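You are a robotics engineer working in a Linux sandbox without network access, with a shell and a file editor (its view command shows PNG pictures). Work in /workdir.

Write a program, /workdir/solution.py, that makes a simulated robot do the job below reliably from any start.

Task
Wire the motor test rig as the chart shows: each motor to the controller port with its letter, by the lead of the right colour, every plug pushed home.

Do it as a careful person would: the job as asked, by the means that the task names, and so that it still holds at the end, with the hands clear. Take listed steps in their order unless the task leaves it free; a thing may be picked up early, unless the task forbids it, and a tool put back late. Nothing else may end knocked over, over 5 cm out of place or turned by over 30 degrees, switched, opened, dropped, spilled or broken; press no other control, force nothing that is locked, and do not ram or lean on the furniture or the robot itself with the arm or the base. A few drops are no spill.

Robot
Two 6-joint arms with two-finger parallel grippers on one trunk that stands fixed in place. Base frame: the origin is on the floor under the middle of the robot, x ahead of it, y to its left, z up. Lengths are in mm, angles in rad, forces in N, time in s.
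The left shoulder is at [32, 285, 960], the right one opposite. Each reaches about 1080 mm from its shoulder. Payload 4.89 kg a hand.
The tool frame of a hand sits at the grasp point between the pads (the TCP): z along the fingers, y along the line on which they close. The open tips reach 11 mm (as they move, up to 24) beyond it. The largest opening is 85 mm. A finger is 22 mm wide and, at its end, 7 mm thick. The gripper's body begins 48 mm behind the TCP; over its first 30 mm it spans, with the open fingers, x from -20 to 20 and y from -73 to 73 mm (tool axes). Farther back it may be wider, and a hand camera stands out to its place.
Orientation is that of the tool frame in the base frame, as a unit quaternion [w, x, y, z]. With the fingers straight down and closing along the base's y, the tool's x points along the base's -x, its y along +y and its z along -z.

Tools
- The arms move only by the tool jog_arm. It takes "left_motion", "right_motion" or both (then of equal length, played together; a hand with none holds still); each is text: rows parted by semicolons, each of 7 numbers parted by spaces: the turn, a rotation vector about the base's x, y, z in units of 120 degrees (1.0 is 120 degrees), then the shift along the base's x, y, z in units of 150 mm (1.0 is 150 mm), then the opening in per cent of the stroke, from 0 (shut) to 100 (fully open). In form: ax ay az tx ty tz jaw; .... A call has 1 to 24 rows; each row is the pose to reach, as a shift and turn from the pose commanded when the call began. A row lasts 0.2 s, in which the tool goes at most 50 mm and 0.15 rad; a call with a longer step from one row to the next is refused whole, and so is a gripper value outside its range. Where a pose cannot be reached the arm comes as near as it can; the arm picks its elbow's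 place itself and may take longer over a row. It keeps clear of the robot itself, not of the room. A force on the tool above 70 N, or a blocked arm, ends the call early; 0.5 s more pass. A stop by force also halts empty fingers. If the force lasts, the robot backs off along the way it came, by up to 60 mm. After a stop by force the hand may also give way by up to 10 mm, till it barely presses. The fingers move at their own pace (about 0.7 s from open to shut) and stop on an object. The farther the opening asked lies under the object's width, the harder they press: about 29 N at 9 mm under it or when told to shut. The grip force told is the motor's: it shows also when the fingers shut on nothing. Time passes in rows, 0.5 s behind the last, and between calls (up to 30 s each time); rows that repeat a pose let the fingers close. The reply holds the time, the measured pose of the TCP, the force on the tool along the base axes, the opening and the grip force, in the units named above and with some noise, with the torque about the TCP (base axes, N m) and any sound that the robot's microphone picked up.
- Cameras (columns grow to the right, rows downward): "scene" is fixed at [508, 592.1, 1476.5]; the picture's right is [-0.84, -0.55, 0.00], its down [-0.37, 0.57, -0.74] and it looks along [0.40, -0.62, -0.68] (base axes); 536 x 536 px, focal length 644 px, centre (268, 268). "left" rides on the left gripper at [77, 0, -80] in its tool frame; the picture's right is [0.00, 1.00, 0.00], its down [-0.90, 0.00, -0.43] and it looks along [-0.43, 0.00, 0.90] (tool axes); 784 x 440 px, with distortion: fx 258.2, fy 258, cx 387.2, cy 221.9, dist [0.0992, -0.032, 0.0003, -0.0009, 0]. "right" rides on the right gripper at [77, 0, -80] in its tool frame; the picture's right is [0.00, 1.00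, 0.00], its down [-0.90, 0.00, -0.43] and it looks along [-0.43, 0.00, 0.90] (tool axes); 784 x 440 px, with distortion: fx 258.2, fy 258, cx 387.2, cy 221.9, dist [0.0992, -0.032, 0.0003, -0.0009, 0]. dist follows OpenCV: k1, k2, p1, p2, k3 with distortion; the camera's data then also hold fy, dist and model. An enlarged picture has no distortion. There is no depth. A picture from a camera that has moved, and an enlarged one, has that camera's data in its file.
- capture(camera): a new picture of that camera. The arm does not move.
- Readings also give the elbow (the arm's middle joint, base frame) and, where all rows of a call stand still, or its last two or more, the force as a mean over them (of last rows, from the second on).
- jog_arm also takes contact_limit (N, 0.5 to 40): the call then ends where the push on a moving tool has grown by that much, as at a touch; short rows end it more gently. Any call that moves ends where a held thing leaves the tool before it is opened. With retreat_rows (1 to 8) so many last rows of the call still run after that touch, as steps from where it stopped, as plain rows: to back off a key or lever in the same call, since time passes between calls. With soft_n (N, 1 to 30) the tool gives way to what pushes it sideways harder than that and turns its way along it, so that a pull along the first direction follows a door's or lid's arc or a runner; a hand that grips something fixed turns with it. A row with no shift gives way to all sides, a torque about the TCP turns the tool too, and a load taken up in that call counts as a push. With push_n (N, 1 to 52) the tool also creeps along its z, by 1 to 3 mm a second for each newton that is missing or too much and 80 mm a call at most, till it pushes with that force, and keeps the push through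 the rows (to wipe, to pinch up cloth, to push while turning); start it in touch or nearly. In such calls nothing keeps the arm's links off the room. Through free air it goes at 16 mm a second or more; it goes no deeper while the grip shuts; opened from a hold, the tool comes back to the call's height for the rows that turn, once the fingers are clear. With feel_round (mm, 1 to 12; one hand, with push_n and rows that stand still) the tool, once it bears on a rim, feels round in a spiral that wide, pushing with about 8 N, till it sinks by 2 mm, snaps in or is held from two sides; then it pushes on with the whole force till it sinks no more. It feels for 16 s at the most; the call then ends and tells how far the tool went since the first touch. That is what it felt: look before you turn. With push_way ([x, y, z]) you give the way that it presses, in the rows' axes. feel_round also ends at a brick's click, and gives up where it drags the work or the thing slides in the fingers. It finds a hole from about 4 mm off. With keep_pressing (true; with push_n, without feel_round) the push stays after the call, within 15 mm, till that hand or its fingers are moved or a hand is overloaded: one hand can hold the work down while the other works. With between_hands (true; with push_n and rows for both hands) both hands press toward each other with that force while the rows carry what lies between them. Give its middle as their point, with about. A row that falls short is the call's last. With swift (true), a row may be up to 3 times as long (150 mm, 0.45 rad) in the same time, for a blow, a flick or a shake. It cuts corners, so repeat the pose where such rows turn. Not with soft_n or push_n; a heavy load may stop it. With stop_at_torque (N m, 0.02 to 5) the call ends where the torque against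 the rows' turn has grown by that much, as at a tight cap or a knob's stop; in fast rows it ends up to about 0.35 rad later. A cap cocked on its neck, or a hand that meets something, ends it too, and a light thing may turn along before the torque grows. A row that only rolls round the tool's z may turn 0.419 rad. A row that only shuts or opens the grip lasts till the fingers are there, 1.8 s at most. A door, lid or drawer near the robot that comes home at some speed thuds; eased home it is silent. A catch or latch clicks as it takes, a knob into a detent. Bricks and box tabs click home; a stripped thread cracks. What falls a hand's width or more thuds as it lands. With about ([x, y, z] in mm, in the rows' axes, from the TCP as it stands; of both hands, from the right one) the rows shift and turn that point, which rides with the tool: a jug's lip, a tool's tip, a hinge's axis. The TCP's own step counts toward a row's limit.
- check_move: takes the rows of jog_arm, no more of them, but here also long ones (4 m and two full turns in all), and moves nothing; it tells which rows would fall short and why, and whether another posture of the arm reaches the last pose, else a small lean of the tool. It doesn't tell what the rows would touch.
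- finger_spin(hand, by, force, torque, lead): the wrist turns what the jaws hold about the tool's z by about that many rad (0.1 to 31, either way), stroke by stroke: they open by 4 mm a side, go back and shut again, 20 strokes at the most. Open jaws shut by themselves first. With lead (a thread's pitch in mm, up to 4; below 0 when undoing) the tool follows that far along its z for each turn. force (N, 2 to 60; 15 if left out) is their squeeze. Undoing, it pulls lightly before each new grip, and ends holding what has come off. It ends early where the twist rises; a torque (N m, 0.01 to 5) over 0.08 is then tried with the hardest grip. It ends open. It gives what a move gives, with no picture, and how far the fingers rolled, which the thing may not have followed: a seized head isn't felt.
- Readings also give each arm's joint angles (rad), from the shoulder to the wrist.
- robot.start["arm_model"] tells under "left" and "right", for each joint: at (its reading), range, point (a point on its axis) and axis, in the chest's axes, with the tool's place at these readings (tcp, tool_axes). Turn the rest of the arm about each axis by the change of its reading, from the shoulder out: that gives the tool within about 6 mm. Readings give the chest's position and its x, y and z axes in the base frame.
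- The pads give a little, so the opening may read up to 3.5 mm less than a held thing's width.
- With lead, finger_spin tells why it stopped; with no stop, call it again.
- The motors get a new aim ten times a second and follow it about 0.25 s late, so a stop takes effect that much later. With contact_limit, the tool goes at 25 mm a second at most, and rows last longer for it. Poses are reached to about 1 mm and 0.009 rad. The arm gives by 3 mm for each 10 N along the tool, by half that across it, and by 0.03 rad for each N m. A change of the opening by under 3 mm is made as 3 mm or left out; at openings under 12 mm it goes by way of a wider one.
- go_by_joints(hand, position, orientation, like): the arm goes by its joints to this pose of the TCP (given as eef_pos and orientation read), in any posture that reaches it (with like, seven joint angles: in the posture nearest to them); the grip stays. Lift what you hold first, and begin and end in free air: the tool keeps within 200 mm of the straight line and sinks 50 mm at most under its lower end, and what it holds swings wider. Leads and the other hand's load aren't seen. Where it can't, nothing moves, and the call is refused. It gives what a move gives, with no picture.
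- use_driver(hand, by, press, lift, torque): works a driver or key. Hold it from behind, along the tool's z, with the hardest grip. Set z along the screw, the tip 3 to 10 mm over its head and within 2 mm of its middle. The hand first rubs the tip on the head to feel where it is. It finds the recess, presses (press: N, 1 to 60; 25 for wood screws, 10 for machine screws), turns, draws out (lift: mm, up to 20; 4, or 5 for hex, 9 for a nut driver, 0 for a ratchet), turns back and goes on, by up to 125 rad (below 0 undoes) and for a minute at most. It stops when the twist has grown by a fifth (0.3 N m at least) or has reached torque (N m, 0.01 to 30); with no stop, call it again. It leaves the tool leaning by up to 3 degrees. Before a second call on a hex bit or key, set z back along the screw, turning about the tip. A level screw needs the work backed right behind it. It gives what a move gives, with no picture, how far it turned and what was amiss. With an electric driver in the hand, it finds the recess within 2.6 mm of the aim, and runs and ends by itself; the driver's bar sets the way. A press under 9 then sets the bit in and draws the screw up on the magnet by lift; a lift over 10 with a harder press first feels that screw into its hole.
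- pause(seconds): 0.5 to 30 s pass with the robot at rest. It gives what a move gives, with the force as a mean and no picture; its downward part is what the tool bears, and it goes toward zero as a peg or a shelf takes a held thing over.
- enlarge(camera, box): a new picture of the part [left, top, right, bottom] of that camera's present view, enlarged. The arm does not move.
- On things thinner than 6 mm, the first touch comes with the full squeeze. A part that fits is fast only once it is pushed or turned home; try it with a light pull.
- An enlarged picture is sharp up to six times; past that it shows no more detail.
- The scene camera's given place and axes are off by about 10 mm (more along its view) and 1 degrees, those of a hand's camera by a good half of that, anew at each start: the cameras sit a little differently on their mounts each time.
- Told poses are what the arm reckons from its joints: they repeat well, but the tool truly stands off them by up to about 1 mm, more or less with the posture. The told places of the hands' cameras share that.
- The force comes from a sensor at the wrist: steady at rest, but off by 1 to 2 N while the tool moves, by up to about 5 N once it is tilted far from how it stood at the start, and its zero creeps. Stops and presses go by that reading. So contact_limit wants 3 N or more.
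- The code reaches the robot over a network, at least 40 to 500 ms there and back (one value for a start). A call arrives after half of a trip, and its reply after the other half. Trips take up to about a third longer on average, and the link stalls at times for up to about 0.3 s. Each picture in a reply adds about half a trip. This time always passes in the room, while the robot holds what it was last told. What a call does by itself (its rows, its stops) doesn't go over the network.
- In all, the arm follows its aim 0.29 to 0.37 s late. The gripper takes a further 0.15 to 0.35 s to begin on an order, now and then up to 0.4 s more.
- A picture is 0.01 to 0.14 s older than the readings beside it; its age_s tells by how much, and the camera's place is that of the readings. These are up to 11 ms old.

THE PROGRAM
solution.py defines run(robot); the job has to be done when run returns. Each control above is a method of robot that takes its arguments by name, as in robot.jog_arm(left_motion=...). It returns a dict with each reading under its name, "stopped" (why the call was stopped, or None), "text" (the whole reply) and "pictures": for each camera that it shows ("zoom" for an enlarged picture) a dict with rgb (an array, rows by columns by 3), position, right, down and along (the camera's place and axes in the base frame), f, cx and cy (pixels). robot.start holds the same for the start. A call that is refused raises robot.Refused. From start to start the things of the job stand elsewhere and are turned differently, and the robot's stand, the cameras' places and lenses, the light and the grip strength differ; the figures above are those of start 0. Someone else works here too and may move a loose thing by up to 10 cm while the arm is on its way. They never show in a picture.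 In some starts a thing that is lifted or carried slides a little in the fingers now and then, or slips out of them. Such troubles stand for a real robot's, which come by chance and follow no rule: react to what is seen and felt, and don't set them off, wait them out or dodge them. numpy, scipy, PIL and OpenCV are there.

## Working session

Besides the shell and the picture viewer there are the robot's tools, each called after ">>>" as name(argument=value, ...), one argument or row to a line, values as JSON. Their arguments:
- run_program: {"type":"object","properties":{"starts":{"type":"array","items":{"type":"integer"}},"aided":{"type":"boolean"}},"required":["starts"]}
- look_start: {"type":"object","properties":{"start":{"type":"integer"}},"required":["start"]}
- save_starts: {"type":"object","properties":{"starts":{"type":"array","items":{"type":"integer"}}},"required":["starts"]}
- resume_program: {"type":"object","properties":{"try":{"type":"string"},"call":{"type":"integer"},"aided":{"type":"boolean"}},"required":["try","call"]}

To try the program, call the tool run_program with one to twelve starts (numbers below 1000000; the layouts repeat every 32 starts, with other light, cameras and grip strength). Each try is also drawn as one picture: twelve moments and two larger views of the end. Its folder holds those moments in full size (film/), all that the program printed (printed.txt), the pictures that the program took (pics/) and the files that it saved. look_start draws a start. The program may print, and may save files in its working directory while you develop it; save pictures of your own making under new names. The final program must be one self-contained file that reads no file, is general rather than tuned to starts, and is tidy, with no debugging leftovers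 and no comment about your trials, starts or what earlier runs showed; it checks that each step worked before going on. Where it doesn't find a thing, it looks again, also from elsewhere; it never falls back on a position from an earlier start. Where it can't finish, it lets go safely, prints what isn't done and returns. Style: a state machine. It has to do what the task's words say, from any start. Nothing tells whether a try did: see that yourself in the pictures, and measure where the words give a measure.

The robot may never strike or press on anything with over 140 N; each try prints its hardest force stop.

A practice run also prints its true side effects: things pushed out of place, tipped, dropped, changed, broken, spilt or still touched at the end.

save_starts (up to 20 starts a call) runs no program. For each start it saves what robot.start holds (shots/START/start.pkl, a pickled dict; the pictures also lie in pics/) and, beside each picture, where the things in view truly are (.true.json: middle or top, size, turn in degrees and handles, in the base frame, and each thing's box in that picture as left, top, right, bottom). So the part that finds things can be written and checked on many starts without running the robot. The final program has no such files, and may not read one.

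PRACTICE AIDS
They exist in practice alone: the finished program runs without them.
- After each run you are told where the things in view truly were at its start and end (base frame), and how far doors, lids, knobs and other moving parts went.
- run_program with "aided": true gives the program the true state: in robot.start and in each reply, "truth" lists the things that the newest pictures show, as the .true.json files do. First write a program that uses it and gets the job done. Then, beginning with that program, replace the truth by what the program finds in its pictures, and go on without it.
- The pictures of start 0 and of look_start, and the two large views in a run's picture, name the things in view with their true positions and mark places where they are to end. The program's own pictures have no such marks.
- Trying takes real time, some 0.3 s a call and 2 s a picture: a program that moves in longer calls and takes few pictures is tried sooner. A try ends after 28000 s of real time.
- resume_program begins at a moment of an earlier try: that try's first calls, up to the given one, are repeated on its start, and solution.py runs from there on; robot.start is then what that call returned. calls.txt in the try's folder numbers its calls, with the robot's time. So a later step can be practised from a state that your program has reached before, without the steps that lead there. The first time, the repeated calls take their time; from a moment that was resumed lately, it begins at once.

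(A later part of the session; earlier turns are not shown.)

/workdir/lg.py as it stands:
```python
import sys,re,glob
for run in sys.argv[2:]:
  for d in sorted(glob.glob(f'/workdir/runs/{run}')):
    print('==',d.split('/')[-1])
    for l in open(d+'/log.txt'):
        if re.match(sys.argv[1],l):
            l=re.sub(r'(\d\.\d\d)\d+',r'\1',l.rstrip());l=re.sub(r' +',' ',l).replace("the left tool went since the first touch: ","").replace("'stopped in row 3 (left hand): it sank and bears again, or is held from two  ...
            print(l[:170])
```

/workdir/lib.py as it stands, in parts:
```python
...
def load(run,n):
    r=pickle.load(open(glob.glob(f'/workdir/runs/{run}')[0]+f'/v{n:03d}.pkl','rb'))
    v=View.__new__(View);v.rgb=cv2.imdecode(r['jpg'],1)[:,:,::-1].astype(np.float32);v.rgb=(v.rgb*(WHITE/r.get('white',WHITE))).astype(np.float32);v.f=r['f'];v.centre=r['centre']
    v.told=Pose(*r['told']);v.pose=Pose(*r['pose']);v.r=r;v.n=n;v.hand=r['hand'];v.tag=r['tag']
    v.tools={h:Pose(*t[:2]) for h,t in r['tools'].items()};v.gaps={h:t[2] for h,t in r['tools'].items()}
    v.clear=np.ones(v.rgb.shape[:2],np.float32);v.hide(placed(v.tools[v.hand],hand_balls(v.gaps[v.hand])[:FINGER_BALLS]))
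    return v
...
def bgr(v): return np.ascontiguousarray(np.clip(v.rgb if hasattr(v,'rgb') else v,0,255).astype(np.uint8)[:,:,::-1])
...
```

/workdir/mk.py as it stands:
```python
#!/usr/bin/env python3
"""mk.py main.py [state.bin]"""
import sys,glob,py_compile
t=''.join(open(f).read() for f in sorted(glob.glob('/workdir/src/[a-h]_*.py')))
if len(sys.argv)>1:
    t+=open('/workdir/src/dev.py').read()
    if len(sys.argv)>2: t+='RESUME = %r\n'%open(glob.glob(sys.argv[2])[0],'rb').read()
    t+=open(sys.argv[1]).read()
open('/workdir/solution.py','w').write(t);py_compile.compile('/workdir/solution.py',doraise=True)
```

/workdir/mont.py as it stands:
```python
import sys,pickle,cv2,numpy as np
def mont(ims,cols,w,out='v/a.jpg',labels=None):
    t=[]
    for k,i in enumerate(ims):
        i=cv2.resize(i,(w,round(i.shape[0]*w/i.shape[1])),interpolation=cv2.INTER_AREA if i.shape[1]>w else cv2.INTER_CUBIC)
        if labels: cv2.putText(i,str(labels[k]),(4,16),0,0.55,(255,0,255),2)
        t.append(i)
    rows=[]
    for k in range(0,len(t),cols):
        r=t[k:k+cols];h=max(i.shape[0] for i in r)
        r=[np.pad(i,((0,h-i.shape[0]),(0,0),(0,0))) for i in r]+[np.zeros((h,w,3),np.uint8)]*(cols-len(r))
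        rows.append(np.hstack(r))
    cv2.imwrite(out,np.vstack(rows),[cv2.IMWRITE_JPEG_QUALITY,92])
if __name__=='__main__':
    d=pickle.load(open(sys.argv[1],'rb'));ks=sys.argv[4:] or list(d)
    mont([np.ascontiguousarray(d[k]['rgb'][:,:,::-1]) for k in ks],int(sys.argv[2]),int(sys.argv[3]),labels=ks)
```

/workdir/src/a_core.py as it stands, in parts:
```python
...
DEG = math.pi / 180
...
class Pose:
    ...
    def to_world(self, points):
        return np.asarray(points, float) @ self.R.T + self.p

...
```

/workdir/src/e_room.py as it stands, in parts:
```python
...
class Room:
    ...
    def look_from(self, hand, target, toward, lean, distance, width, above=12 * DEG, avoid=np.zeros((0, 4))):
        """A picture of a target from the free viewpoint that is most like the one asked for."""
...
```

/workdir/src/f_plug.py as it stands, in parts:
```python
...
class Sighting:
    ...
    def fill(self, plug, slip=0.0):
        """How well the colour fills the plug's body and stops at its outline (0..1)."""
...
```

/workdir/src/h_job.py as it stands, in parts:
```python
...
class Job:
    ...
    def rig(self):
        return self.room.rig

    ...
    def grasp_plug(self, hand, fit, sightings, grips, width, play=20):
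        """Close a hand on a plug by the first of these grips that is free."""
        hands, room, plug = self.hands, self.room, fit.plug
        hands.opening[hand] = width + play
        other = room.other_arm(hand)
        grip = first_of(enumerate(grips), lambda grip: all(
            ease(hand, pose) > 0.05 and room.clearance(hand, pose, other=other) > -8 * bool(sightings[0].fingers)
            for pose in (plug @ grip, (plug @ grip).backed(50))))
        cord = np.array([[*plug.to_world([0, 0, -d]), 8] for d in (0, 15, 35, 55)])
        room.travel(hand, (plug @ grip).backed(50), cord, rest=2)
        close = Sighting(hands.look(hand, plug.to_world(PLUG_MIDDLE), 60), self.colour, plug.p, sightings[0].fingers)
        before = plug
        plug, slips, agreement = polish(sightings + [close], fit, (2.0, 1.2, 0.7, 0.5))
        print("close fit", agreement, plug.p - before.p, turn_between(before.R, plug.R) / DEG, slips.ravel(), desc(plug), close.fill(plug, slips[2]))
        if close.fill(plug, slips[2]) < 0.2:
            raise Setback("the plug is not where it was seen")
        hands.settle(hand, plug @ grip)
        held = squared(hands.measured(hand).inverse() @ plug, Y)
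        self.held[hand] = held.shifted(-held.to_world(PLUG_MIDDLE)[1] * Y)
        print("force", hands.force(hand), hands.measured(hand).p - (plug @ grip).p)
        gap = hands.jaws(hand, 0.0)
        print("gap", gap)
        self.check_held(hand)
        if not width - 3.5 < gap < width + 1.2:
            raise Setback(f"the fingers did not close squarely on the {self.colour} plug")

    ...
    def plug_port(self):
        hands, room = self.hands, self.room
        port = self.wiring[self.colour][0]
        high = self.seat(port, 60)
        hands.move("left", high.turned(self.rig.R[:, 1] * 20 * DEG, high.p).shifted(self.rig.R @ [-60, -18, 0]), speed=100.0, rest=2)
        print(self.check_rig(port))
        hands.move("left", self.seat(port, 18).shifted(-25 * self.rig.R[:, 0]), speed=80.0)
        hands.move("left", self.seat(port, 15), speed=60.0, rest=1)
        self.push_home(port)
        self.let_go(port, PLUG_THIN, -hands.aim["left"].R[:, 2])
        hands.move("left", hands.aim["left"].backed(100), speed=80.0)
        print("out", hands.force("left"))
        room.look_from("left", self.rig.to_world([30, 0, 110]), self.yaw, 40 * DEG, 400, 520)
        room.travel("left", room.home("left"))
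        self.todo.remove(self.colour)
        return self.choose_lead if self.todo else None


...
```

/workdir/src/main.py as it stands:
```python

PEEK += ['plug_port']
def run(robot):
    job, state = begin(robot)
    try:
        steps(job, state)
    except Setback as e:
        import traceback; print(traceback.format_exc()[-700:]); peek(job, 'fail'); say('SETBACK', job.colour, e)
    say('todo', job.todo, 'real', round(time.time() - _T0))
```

```bash
cd /workdir && python lg.py 'close fit' '024_*' | cut -c1-75 | awk '{print $1,$2,$3,$4,$5,$6,$7,$8,$9,$10,$11,$12}' | head -50; python - <<'E'
import re
p='src/h_job.py';t=open(p).read()
t=t.replace("if close.fill(plug, slips[2]) < 0.2:","if agreement[-1] < 0.3:")
t=t.replace("""        room.look_from("left", self.rig.to_world([30, 0, 110]), self.yaw, 40 * DEG, 400, 520)
""","""        room.look_from("left", self.rig.to_world([10, -30, 110]), self.yaw, 40 * DEG, 400, 560)
        room.look_from("left", self.rig.to_world([10, -30, 110]), self.yaw - 60 * DEG, 15 * DEG, 400, 560)
""")
open(p,'w').write(t)
E
./mk.py src/main.py
```

```text
== 024_start13          
close fit [0.74 0.85 0.86] [-0.12 0.09 0.06] [ 0.03 -0.24 0.31]
close fit [0.83 0.81 0.66] [0.21 0.03 0.15] [-0.04 -0.02 -0.08] [
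close fit [0.74 0.8 0.85] [ 0.27 -0.14 -0.64] [0.69 0.13 1.57]
close fit [0.82 0.8 0.85] [-0.3 0.1 0.37] [-0.16 0.06 0.23] [
close fit [0.7 0.78 0.67] [0.32 0.01 0. ] [-0.13 -0.41 -0.5
close fit [0.83 0.89 0.79] [-0.14 0.1 0.12] [-0.05 0.05 0.18] [
close fit [0.79 0.86 0.81] [-0.08 0.02 0.04] [-0.22 -0.57 0.23] [-0.05
close fit [0.7 0.71 0.69] [ 0.4 0.16 -0.1 ] [ 0.24
close fit [0.75 0.8 0.84] [-0.23 0.23 0.53] [-0.17 -0.48 0.36] [
close fit [0.75 0.78 0.79] [-0.15 0.17 0.12] [ 0.27 -0.05 -0.19]
close fit [0.75 0.75 0.68] [ 0.44 0.04 -0.11] [-0.09 -0.53 -0.66]
== 024_start2          
close fit [0.69 0.87 0.85] [-0.41 0.29 0.25] [0.4 0.13 0.16] [
close fit [0.79 0.83 0.71] [ 0.58 0.79 -0.65] [-0.12 0.08 0.3
close fit [0.69 0.76 0.75] [ 0.04 -0.12 -0.06] [ 0.4 0.04
close fit [0.81 0.87 0.87] [-0.68 0.32 0.21] [-0. -0.39 -0.31] [-0.09
close fit [0.63 0.79 0.63] [ 0.42 -0.12 -0.56] [ 0.35 -0.29
close fit [0.82 0.81 0.69] [ 0.09 -0.29 -0.41] [0.17 0.1 0.05]
close fit [0.7 0.89 0.84] [-0.68 0.33 0.25] [ 0.9 2.08 -0.45]
close fit [0.69 0.86 0.66] [ 0.73 1.22 -0.93] [0.01 0.34 0.03]
close fit [0.76 0.77 0.81] [ 0.05 -0.2 -0.24] [ 0.14 -0.23
close fit [0.66 0.79 0.83] [-0.11 -0.06 -0.09] [-0.04 0.29 -0.03] [
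close fit [0.64 0.67 0.65] [ 1.4 0.6 -1.38] [-0.34 -0.87 0.16]
== 024_start20          
close fit [0.71 0.88 0.87] [-0.35 0.15 0.34] [ 0.09 0.05 -0.09]
close fit [0.83 0.75 0.74] [-0.14 -0.34 -0.15] [-0.11 -0.11 0.12] [-0.2
close fit [0.71 0.87 0.7 ] [ 0.12 -0.35 -0.01] [-0.15 -0.8
== 024_start5          
close fit [0.73 0.8 0.85] [-0.03 0.09 0.01] [ 0.01 -0.48 -0.32]
close fit [0.81 0.86 0.67] [ 0.61 0.15 -0. ] [-0.04 -0.03
close fit [0.74 0.8 0.82] [-0.15 -0.01 0.35] [-0.02 -0.32 0.83] [
close fit [0.72 0.81 0.88] [-0.53 0.12 0.4 ] [ 0.71 0.76
close fit [0.7 0.75 0.7 ] [ 0.44 -0.37 0.19] [ 0.1
close fit [0.83 0.87 0.85] [ 0.1 -0.3 -0.47] [-0.07 -0.31 0.39]
```

>>> run_program(
  starts=[4,6,18,19,27,29],
)

```text
start 4: the program ran to its end; ended at 263 s after 130 calls; force stops 0; side effects: mr yellow lead out is still touched; picture: runs/025_start4/film.png
truly, at the start (base frame, mm): red lead middle [830.0, 54.0, 752.0]; red plug middle [918.0, 74.0, 755.0], turned 11.0 degrees; red plug middle [923.0, 41.0, 755.0], turned 12.0 degrees; green lead middle [747.0, 23.0, 752.0]; green plug middle [840.0, 20.0, 755.0], turned -17.0 degrees; green plug middle [833.0, -13.0, 755.0], turned -4.0 degrees; blue lead middle [697.0, -82.0, 752.0]; blue plug middle [782.0, -43.0, 755.0], turned 15.0 degrees; blue plug middle [790.0, -76.0, 755.0], turned 18.0 degrees; yellow lead middle [829.0, -109.0, 752.0]; yellow plug middle [917.0, -78.0, 755.0], turned 13.0 degrees; yellow plug middle [922.0, -112.0, 755.0], turned 7.0 degrees; white lead middle [826.0, -190.0, 752.0]; white plug middle [917.0, -170.0, 755.0], turned -5.0 degrees; white plug middle [918.0, -204.0, 755.0], turned 8.0 degrees; motor test rig middle [791.0, 292.0, 783.0], turned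 -86.0 degrees
truly, at the end (base frame, mm): red lead middle [830.0, 54.0, 752.0]; red plug middle [918.0, 74.0, 755.0], turned 10.0 degrees; red plug middle [923.0, 41.0, 755.0], turned 11.0 degrees; green lead middle [761.0, 246.0, 882.0]; green plug middle [822.0, 180.0, 822.0], turned 93.0 degrees; green plug middle [752.0, 326.0, 798.0], turned 94.0 degrees; blue lead middle [697.0, -82.0, 752.0]; blue plug middle [782.0, -43.0, 755.0], turned 15.0 degrees; blue plug middle [790.0, -76.0, 755.0], turned 57.0 degrees; yellow lead middle [736.0, 10.0, 1103.0]; yellow plug middle [802.0, 13.0, 1181.0], turned 60.0 degrees; yellow plug middle [734.0, 24.0, 949.0], turned 151.0 degrees; white lead middle [826.0, -190.0, 752.0]; white plug middle [917.0, -170.0, 755.0], turned -5.0 degrees; white plug middle [918.0, -204.0, 755.0], turned 8.0 degrees; wiring chart middle [1030.0, 220.0, 919.0], turned -90.0 degrees
SETBACK yellow the arms have no pose for this step
todo ['yellow', 'red', 'white', 'blue'] real 523

start 6: the program ran to its end; ended at 927 s after 420 calls; force stops 0; side effects: none; picture: runs/025_start6/film.png
truly, at the start (base frame, mm): red lead middle [786.0, -94.0, 752.0]; red plug middle [850.0, -26.0, 755.0], turned 44.0 degrees; red plug middle [863.0, -46.0, 755.0], turned 58.0 degrees; green lead middle [874.0, -116.0, 752.0]; green plug middle [963.0, -92.0, 755.0], turned -163.0 degrees; green plug middle [967.0, -126.0, 755.0], turned 6.0 degrees; blue lead middle [734.0, -206.0, 752.0]; blue plug middle [823.0, -206.0, 755.0], turned -99.0 degrees; blue plug middle [827.0, -231.0, 755.0], turned -5.0 degrees; yellow lead middle [859.0, -249.0, 752.0]; yellow plug middle [929.0, -184.0, 755.0], turned 33.0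 degrees; yellow plug middle [944.0, -214.0, 755.0], turned 29.0 degrees; white lead middle [725.0, -308.0, 752.0]; white plug middle [817.0, -323.0, 755.0], turned -14.0 degrees; white plug middle [806.0, -355.0, 755.0], turned -12.0 degrees; motor test rig middle [811.0, 161.0, 783.0], turned -98.0 degrees
truly, at the end (base frame, mm): red lead middle [782.0, 171.0, 872.0]; red plug middle [786.0, 237.0, 798.0], turned -98.0 degrees; red plug middle [835.0, 158.0, 822.0], turned -98.0 degrees; green lead middle [771.0, 115.0, 880.0]; green plug middle [780.0, 202.0, 798.0], turned -99.0 degrees; green plug middle [819.0, 45.0, 822.0], turned -100.0 degrees; blue lead middle [813.0, 207.0, 886.0]; blue plug middle [851.0, 271.0, 822.0], turned 82.0 degrees; blue plug middle [774.0, 166.0, 798.0], turned -98.0 degrees; yellow lead middle [777.0, 98.0, 892.0]; yellow plug middle [771.0, 131.0, 798.0], turned -98.0 degrees; yellow plug middle [827.0, 102.0, 822.0], turned -98.0 degrees; white lead middle [779.0, 184.0, 864.0]; white plug middle [843.0, 214.0, 822.0], turned 83.0 degrees; white plug middle [765.0, 96.0, 798.0], turned 82.0 degrees; motor test rig middle [811.0, 161.0, 783.0], turned -98.0 degrees
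todo [] real 1843

start 18: the program ran to its end; ended at 634 s after 297 calls; force stops 0; side effects: mr white lead in is still touched; picture: runs/025_start18/film.png
truly, at the start (base frame, mm): red lead middle [712.0, 39.0, 752.0]; red plug middle [794.0, 82.0, 755.0], turned 16.0 degrees; red plug middle [804.0, 50.0, 755.0], turned 0.0 degrees; green lead middle [877.0, -35.0, 752.0]; green plug middle [966.0, -7.0, 755.0], turned 0.0 degrees; green plug middle [970.0, -40.0, 755.0], turned 13.0 degrees; blue lead middle [920.0, -142.0, 752.0]; blue plug middle [995.0, -112.0, 755.0], turned 65.0 degrees; blue plug middle [1015.0, -140.0, 755.0], turned 29.0 degrees; yellow lead middle [771.0, -168.0, 752.0]; yellow plug middle [864.0, -165.0, 755.0], turned 13.0 degrees; yellow plug middle [859.0, -198.0, 755.0], turned -9.0 degrees; white lead middle [840.0, -223.0, 752.0]; white plug middle [934.0, -220.0, 755.0], turned -11.0 degrees; white plug middle [928.0, -253.0, 755.0], turned -9.0 degrees; motor test rig middle [826.0, 279.0, 783.0], turned -100.0 degrees
truly, at the end (base frame, mm): red lead middle [795.0, 309.0, 887.0]; red plug middle [850.0, 275.0, 822.0], turned 80.0 degrees; red plug middle [802.0, 356.0, 798.0], turned 80.0 degrees; green lead middle [785.0, 223.0, 859.0]; green plug middle [831.0, 162.0, 822.0], turned 78.0 degrees; green plug middle [797.0, 319.0, 798.0], turned 80.0 degrees; blue lead middle [920.0, -142.0, 752.0]; blue plug middle [995.0, -112.0, 755.0], turned 63.0 degrees; blue plug middle [1015.0, -140.0, 755.0], turned 26.0 degrees; yellow lead middle [785.0, 211.0, 887.0]; yellow plug middle [785.0, 249.0, 798.0], turned -100.0 degrees; yellow plug middle [841.0, 218.0, 822.0], turned -100.0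 degrees; white lead middle [764.0, 33.0, 1104.0]; white plug middle [781.0, 33.0, 956.0], turned -98.0 degrees; white plug middle [838.0, 5.0, 1180.0], turned -121.0 degrees; wiring chart middle [1080.0, 170.0, 919.0], turned -90.0 degrees
SETBACK white could not find the white plug
todo ['white', 'blue'] real 1305

start 19: the program ran to its end; ended at 283 s after 135 calls; force stops 0; side effects: mr yellow lead out is still touched; picture: runs/025_start19/film.png
truly, at the start (base frame, mm): red lead middle [839.0, -3.0, 752.0]; red plug middle [920.0, 43.0, 755.0], turned 21.0 degrees; red plug middle [931.0, 11.0, 755.0], turned 34.0 degrees; green lead middle [769.0, -96.0, 752.0]; green plug middle [857.0, -66.0, 755.0], turned 6.0 degrees; green plug middle [862.0, -100.0, 755.0], turned -8.0 degrees; blue lead middle [971.0, -134.0, 752.0]; blue plug middle [1053.0, -90.0, 755.0], turned 14.0 degrees; blue plug middle [1063.0, -122.0, 755.0], turned 28.0 degrees; yellow lead middle [963.0, -198.0, 752.0]; yellow plug middle [1039.0, -173.0, 755.0], turned -123.0 degrees; yellow plug middle [1058.0, -202.0, 755.0], turned 4.0 degrees; white lead middle [826.0, -220.0, 752.0]; white plug middle [919.0, -218.0, 755.0], turned 51.0 degrees; white plug middle [914.0, -251.0, 755.0], turned 0.0 degrees; motor test rig middle [865.0, 257.0, 783.0], turned -97.0 degrees
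truly, at the end (base frame, mm): red lead middle [839.0, -3.0, 752.0]; red plug middle [920.0, 43.0, 755.0], turned 21.0 degrees; red plug middle [931.0, 11.0, 755.0], turned 34.0 degrees; green lead middle [824.0, 216.0, 881.0]; green plug middle [875.0, 141.0, 822.0], turned 81.0 degrees; green plug middle [833.0, 297.0, 798.0], turned 83.0 degrees; blue lead middle [970.0, -133.0, 752.0]; blue plug middle [1053.0, -90.0, 755.0], turned 20.0 degrees; blue plug middle [1063.0, -122.0, 755.0], turned 13.0 degrees; yellow lead middle [805.0, -39.0, 1118.0]; yellow plug middle [876.0, -16.0, 1180.0], turned 61.0 degrees; yellow plug middle [809.0, -14.0, 973.0], turned 141.0 degrees; white lead middle [826.0, -220.0, 752.0]; white plug middle [919.0, -218.0, 755.0], turned 13.0 degrees; white plug middle [914.0, -251.0, 755.0], turned 0.0 degrees; wiring chart middle [1130.0, 170.0, 919.0], turned -90.0 degrees
SETBACK yellow the arms have no pose for this step
todo ['yellow', 'red', 'white', 'blue'] real 568

start 27: the program ran to its end; ended at 104 s after 55 calls; force stops 0; side effects: mr green lead in is still touched; picture: runs/025_start27/film.png
truly, at the start (base frame, mm): red lead middle [707.0, 151.0, 752.0]; red plug middle [799.0, 159.0, 755.0], turned 14.0 degrees; red plug middle [796.0, 126.0, 755.0], turned -36.0 degrees; green lead middle [858.0, 108.0, 753.0]; green plug middle [953.0, 121.0, 755.0], turned -14.0 degrees; green plug middle [940.0, 89.0, 755.0], turned -30.0 degrees; blue lead middle [871.0, 48.0, 752.0]; blue plug middle [962.0, 33.0, 755.0], turned -24.0 degrees; blue plug middle [951.0, 1.0, 755.0], turned -14.0 degrees; yellow lead middle [801.0, -22.0, 752.0]; yellow plug middle [889.0, -55.0, 755.0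], turned -27.0 degrees; yellow plug middle [871.0, -84.0, 755.0], turned -33.0 degrees; white lead middle [809.0, -142.0, 752.0]; white plug middle [900.0, -122.0, 755.0], turned -5.0 degrees; white plug middle [901.0, -156.0, 755.0], turned 8.0 degrees; motor test rig middle [817.0, 346.0, 783.0], turned -74.0 degrees
truly, at the end (base frame, mm): red lead middle [707.0, 151.0, 752.0]; red plug middle [799.0, 159.0, 755.0], turned 14.0 degrees; red plug middle [796.0, 126.0, 755.0], turned 54.0 degrees; green lead middle [758.0, -8.0, 1115.0]; green plug middle [764.0, 11.0, 967.0], turned -46.0 degrees; green plug middle [829.0, 12.0, 1182.0], turned -122.0 degrees; blue lead middle [870.0, 48.0, 752.0]; blue plug middle [962.0, 33.0, 755.0], turned -10.0 degrees; blue plug middle [951.0, 1.0, 755.0], turned -20.0 degrees; yellow lead middle [801.0, -22.0, 752.0]; yellow plug middle [889.0, -55.0, 755.0], turned -27.0 degrees; yellow plug middle [871.0, -84.0, 755.0], turned -33.0 degrees; white lead middle [809.0, -142.0, 752.0]; white plug middle [900.0, -122.0, 755.0], turned -5.0 degrees; white plug middle [901.0, -156.0, 755.0], turned 8.0 degrees
SETBACK green the arms have no pose for this step
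todo ['green', 'yellow', 'red', 'white', 'blue'] real 186

start 29: the program ran to its end; ended at 532 s after 297 calls; force stops 0; side effects: mr white lead out is still touched; mr white lead is still touched; picture: runs/025_start29/film.png
truly, at the start (base frame, mm): red lead middle [870.0, -22.0, 752.0]; red plug middle [963.0, -21.0, 755.0], turned -8.0 degrees; red plug middle [958.0, -55.0, 755.0], turned 5.0 degrees; green lead middle [845.0, -88.0, 752.0]; green plug middle [939.0, -95.0, 755.0], turned -22.0 degrees; green plug middle [930.0, -128.0, 755.0], turned -9.0 degrees; blue lead middle [804.0, -161.0, 752.0]; blue plug middle [890.0, -196.0, 755.0], turned -33.0 degrees; blue plug middle [872.0, -225.0, 755.0], turned -30.0 degrees; yellow lead middle [854.0, -260.0, 752.0]; yellow plug middle [947.0, -254.0, 755.0], turned -3.0 degrees; yellow plug middle [943.0, -288.0, 755.0], turned -9.0 degrees; white lead middle [766.0, -328.0, 752.0]; white plug middle [860.0, -324.0, 755.0], turned -14.0 degrees; white plug middle [855.0, -358.0, 755.0], turned -1.0 degrees; motor test rig middle [851.0, 177.0, 783.0], turned -89.0 degrees
truly, at the end (base frame, mm): red lead middle [816.0, 194.0, 884.0]; red plug middle [875.0, 177.0, 822.0], turned 91.0 degrees; red plug middle [813.0, 248.0, 798.0], turned 92.0 degrees; green lead middle [817.0, 131.0, 882.0]; green plug middle [877.0, 64.0, 822.0], turned 90.0 degrees; green plug middle [814.0, 212.0, 798.0], turned 91.0 degrees; blue lead middle [805.0, -159.0, 752.0]; blue plug middle [890.0, -196.0, 755.0], turned -35.0 degrees; blue plug middle [872.0, -224.0, 755.0], turned -39.0 degrees; yellow lead middle [851.0, 84.0, 854.0]; yellow plug middle [876.0, 120.0, 822.0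], turned 91.0 degrees; yellow plug middle [815.0, 140.0, 798.0], turned -90.0 degrees; white lead middle [793.0, -66.0, 1104.0]; white plug middle [862.0, -103.0, 1180.0], turned 59.0 degrees; white plug middle [807.0, -76.0, 954.0], turned 64.0 degrees; wiring chart middle [1080.0, 70.0, 919.0], turned -90.0 degrees
SETBACK white could not find the white plug
todo ['white', 'blue'] real 1117
```

```bash
cd /workdir && python lg.py '(A|B) p|-- pinch|plug fit (0|1\.0)' '025_*' '024_*' | sed -e 's/nose=\[[^]]*\]//' -e 's/call.*//' | cut -c1-110
```

```text
== 025_start18
A p=[ 9.82 25.28 -211.09] tilt=11.3  wide_az=-103.2
-- pinch_second green 
B p=[ -66.44 21.93 -233.73] tilt=3.2  wide_az=14.1 149.99
A p=[ 9.96 18.82 -209.53] tilt=10.8  wide_az=-106.7
-- pinch_second yellow 
B p=[ -67.43 9.15 -240.53] tilt=5.8  wide_az=6.0 149.99
A p=[ 13.29 34.47 -218.6 ] tilt=11.5  wide_az=-103.6
-- pinch_second red 
B p=[ -59.08 24.43 -224.96] tilt=2.2  wide_az=-13.0 150.00
A p=[ 9.7 39.29 -229.64] tilt=9.9  wide_az=-105.2
-- pinch_second white 
plug fit 0.75 (array([0.43, 0.38]), array([ 0.05, 0.02, -0.06, -0.01]))
plug fit 0.95 (array([0.41, 0.57]), array([-0.13, 0. , 0.11, 0.05]))
plug fit 0.88 (array([0.38, 0.69]), array([ 0.68, -1.44, -0.23, 1.6 ]))
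plug fit 0.87 (array([0.64, 0.39]), array([-0.06, 0.66, -0.33, -0.56]))
plug fit 0.89 (array([0.51, 0.32]), array([ 0.24, -0.01, -0.28, 0.06]))
plug fit 0.84 (array([0.42, 0.39]), array([ 0.54, 0.98, 0.52, -0.64]))
plug fit 0.70 (array([0.39, 0.42]), array([ 0.11, -0.02, -0.09, -0.01]))
== 025_start19
A p=[ 15.95 35.44 -234.99] tilt=11.4  wide_az=-105.4
-- pinch_second green 
B p=[ -56.51 26.7 -233.46] tilt=5.8  wide_az=-21.8 150.00
A p=[ 15.64 47.4 -199.71] tilt=16.2  wide_az=-102.5
-- pinch_second yellow 
B p=[ -67.34 7.73 -210.2 ] tilt=38.0  wide_az=45.6 150.00
== 025_start27
A p=[ 12.56 34.79 -212.38] tilt=9.2  wide_az=-111.4
-- pinch_second green 
B p=[ -67.48 2.21 -214.81] tilt=28.6  wide_az=43.8 150.00
== 025_start29
A p=[ 13.82 35.22 -239.93] tilt=12.0  wide_az=-105.9
-- pinch_second green 
B p=[ -58.21 27.02 -228.72] tilt=4.3  wide_az=-24.1 150.00
A p=[ 9.76 22.22 -216.5 ] tilt=11.6  wide_az=-104.2
-- pinch_second yellow 
B p=[ -70.76 13.88 -231.62] tilt=7.1  wide_az=61.2 150.00
A p=[ 9.24 17.53 -214.6 ] tilt=11.0  wide_az=-102.3
-- pinch_second red 
B p=[ -64.27 19.99 -231.8 ] tilt=3.4  wide_az=-0.6 149.99
A p=[ 13.12 36.28 -238.62] tilt=12.6  wide_az=-106.9
-- pinch_second white 
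plug fit 0.70 (array([0.39, 0.5 ]), array([ 0.15, -0.27, 0.03, 0.36]))
plug fit 1.03 (array([0.62, 0.52]), array([ 0.45, 0.08, -0.32, -0.18]))
plug fit 1.01 (array([0.56, 0.57]), array([ 0.4 , -0.98, -0.11, 1.03]))
plug fit 0.81 (array([0.37, 0.5 ]), array([-0.19, 0.54, -0.14, -0.55]))
plug fit 0.94 (array([0.48, 0.46]), array([ 0.21, -1.3 , 0.16, 1.29]))
plug fit 0.81 (array([0.48, 0.34]), array([-0.44, -0.66, -0.43, 0.67]))
plug fit 0.84 (array([0.58, 0.34]), array([ 0.12, 0.16, -0.04, -0.19]))
== 025_start4
A p=[ 13.92 33.97 -239.81] tilt=12.4  wide_az=-105.3
-- pinch_second green 
B p=[ -57.11 27.47 -229.04] tilt=3.2  wide_az=-19.7 150.00
A p=[ 9.42 22.09 -213.67] tilt=11.2  wide_az=-103.1
-- pinch_second yellow 
B p=[ -71.35 14.66 -234.74] tilt=5.1  wide_az=-118.0 150.00
== 025_start6
A p=[ 13.03 29.57 -217.47] tilt=10.8  wide_az=-106.4
-- pinch_second green 
B p=[ -65.3 20.68 -233.85] tilt=4.7  wide_az=-17.4 149.99
A p=[ 15.9 39.97 -234.78] tilt=6.9  wide_az=-106.0
-- pinch_second yellow 
B p=[ -59.86 23.33 -228.79] tilt=9.0  wide_az=-17.1 150.00
A p=[ 11.62 24.94 -217.4 ] tilt=12.3  wide_az=-106.2
-- pinch_second red 
B p=[ -64.4 19.12 -229.47] tilt=8.1  wide_az=-23.2 149.99
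A p=[ 12.83 37.98 -233.99] tilt=12.2  wide_az=-105.4
-- pinch_second white 
plug fit 0.86 (array([0.43, 0.5 ]), array([ 0.13, -0.39, 0.1 , 0.39]))
plug fit 1.07 (array([0.64, 0.45]), array([ 0.18, 0.24, -0.12, -0.28]))
plug fit 0.92 (array([0.44, 0.46]), array([ 0.22, -0.19, -0.15, 0.26]))
B p=[ -58.69 25.51 -228.71] tilt=2.0  wide_az=-21.8 150.00
A p=[ 7.76 20.1 -211.92] tilt=11.7  wide_az=-102.6
-- pinch_second blue 
B p=[ -69.7 6.42 -225.59] tilt=5.2  wide_az=-110.2 150.00
== 024_start13
A p=[ 10.6 35.61 -197.34] tilt=9.8  wide_az=-99.7
-- pinch_second green 
B p=[ -58.69 20.3 -237.01] tilt=9.7  wide_az=0.0 149.99
A p=[ 13.31 31.11 -215.64] tilt=5.1  wide_az=-104.5
-- pinch_second yellow 
B p=[ -60.77 18.93 -240.46] tilt=3.7  wide_az=-15.1 150.00
A p=[ 10.31 29.79 -200.47] tilt=10.3  wide_az=-102.1
-- pinch_second red 
B p=[ -59.07 12.39 -234.39] tilt=4.4  wide_az=-20.3 150.00
A p=[ 13.86 35.76 -226.97] tilt=11.9  wide_az=-105.6
-- pinch_second white 
plug fit 0.84 (array([0.42, 0.48]), array([ 0.03, -0. , -0.04, 0.01]))
plug fit 0.99 (array([0.46, 0.56]), array([-0.35, -1.02, 0.06, 1.01]))
plug fit 0.85 (array([0.43, 0.47]), array([ 0.25, -0.39, -0.11, 0.43]))
B p=[ -59.12 25.06 -231.81] tilt=1.3  wide_az=-17.2 149.99
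== 024_start2
A p=[ 12.14 29.77 -214.72] tilt=11.5  wide_az=-103.0
-- pinch_second green 
B p=[ -63.01 25.74 -232.47] tilt=2.4  wide_az=-0.4 150.00
plug fit 0.0 None
A p=[ -0.3 -21.46 -202.51] tilt=33.4  wide_az=-103.5
-- pinch_second yellow 
B p=[ -51.6 -15.99 -280.1 ] tilt=15.7  wide_az=-69.9 149.99
A p=[ 10.29 19. -216.65] tilt=11.4  wide_az=-102.1
-- pinch_second red 
B p=[ -68.02 17.57 -228.78] tilt=4.7  wide_az=32.9 150.0
A p=[ 13.29 36.03 -223.75] tilt=12.1  wide_az=-105.9
-- pinch_second white 
plug fit 0.82 (array([0.45, 0.55]), array([ 0.31, -1.06, 0.33, 1.2 ]))
plug fit 0.89 (array([0.48, 0.47]), array([-0.05, -0. , 0.04, 0.01]))
plug fit 0.84 (array([0.37, 0.6 ]), array([-0.03, -0.08, 0.05, 0.07]))
B p=[ -59.45 24.75 -230.61] tilt=2.2  wide_az=-16.9 150.00
== 024_start20
A p=[ -0.46 32.08 -225.13] tilt=10.1  wide_az=-103.0
-- pinch_second blue 
B p=[ -73.29 15.02 -223.5 ] tilt=8.4  wide_az=-110.7 149.99
== 024_start5
A p=[ 12.81 37.98 -195.85] tilt=9.5  wide_az=-100.5
-- pinch_second green 
B p=[ -62.5 18.61 -233.12] tilt=4.6  wide_az=-0.9 149.99
A p=[ 14.95 37.62 -235.81] tilt=10.8  wide_az=-105.4
-- pinch_second yellow 
B p=[ -60.33 26.11 -233.62] tilt=4.0  wide_az=-23.0 150.00
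```

```bash
cd /workdir && for s in 18 29; do tail -22 runs/025_start$s/log.txt | cut -c1-160 | grep -v '^ '; ls runs/025_start$s/v*.pkl | tail -1; done
```

```text
-- let_hang white call 281 pic 82 t 596.0
-- pinch_second white call 285 pic 82 t 606.0
plug fit 0.7555988354557229 (array([0.43, 0.38]), array([ 0.05,  0.02, -0.06, -0.01]))
plug fit 0.9545919906671445 (array([0.41, 0.57]), array([-0.13,  0.  ,  0.11,  0.05]))
plug fit 0.882016444352356 (array([0.38, 0.69]), array([ 0.68, -1.44, -0.23,  1.6 ]))
plug fit 0.8733614231584903 (array([0.64, 0.39]), array([-0.06,  0.66, -0.33, -0.56]))
plug fit 0.8939912207784773 (array([0.51, 0.32]), array([ 0.24, -0.01, -0.28,  0.06]))
plug fit 0.843483307471345 (array([0.42, 0.39]), array([ 0.54,  0.98,  0.52, -0.64]))
plug fit 0.7045376998300821 (array([0.39, 0.42]), array([ 0.11, -0.02, -0.09, -0.01]))
Traceback (most recent call last):
<run_path>.Setback: could not find the white plug

runs/025_start18/v086.pkl
-- let_hang white call 281 pic 82 t 500.0
-- pinch_second white call 285 pic 82 t 508.4
plug fit 0.7069748602001349 (array([0.39, 0.5 ]), array([ 0.15, -0.27,  0.03,  0.36]))
plug fit 1.0390732586145832 (array([0.62, 0.52]), array([ 0.45,  0.08, -0.32, -0.18]))
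plug fit 1.0159968518742888 (array([0.56, 0.57]), array([ 0.4 , -0.98, -0.11,  1.03]))
plug fit 0.8157803587309277 (array([0.37, 0.5 ]), array([-0.19,  0.54, -0.14, -0.55]))
plug fit 0.9414985875961075 (array([0.48, 0.46]), array([ 0.21, -1.3 ,  0.16,  1.29]))
plug fit 0.8130290473977532 (array([0.48, 0.34]), array([-0.44, -0.66, -0.43,  0.67]))
plug fit 0.8490369921804009 (array([0.58, 0.34]), array([ 0.12,  0.16, -0.04, -0.19]))
Traceback (most recent call last):
<run_path>.Setback: could not find the white plug

runs/025_start29/v086.pkl
```

```bash
cd /workdir && python - <<'E'
exec(open('lib.py').read())
A=[load('025_start18',n) for n in range(82,87)]+[load('025_start29',n) for n in (82,83,84)]
B=[]
for s in (4,19,27):
    n=int(sorted(glob.glob(f'runs/025_start{s}/v*.pkl'))[-1][-7:-4]);B+=[load(f'025_start{s}',n-1),load(f'025_start{s}',n)]
ims=[bgr(v) for v in A+B]
mont(ims,4,470,labels=[str(v.n) for v in A+B])
os.rename('v/a.jpg','v/b.jpg')
fs=sorted(glob.glob('runs/025_start6/peek*'))+[glob.glob(f'runs/025_start{s}/peek*fail*')[0] for s in (4,19,27,18,29)]
mont([cv2.imread(f) for f in fs],5,380,labels=[f[9:-4] for f in fs])
E
```

```text
(no output)
```

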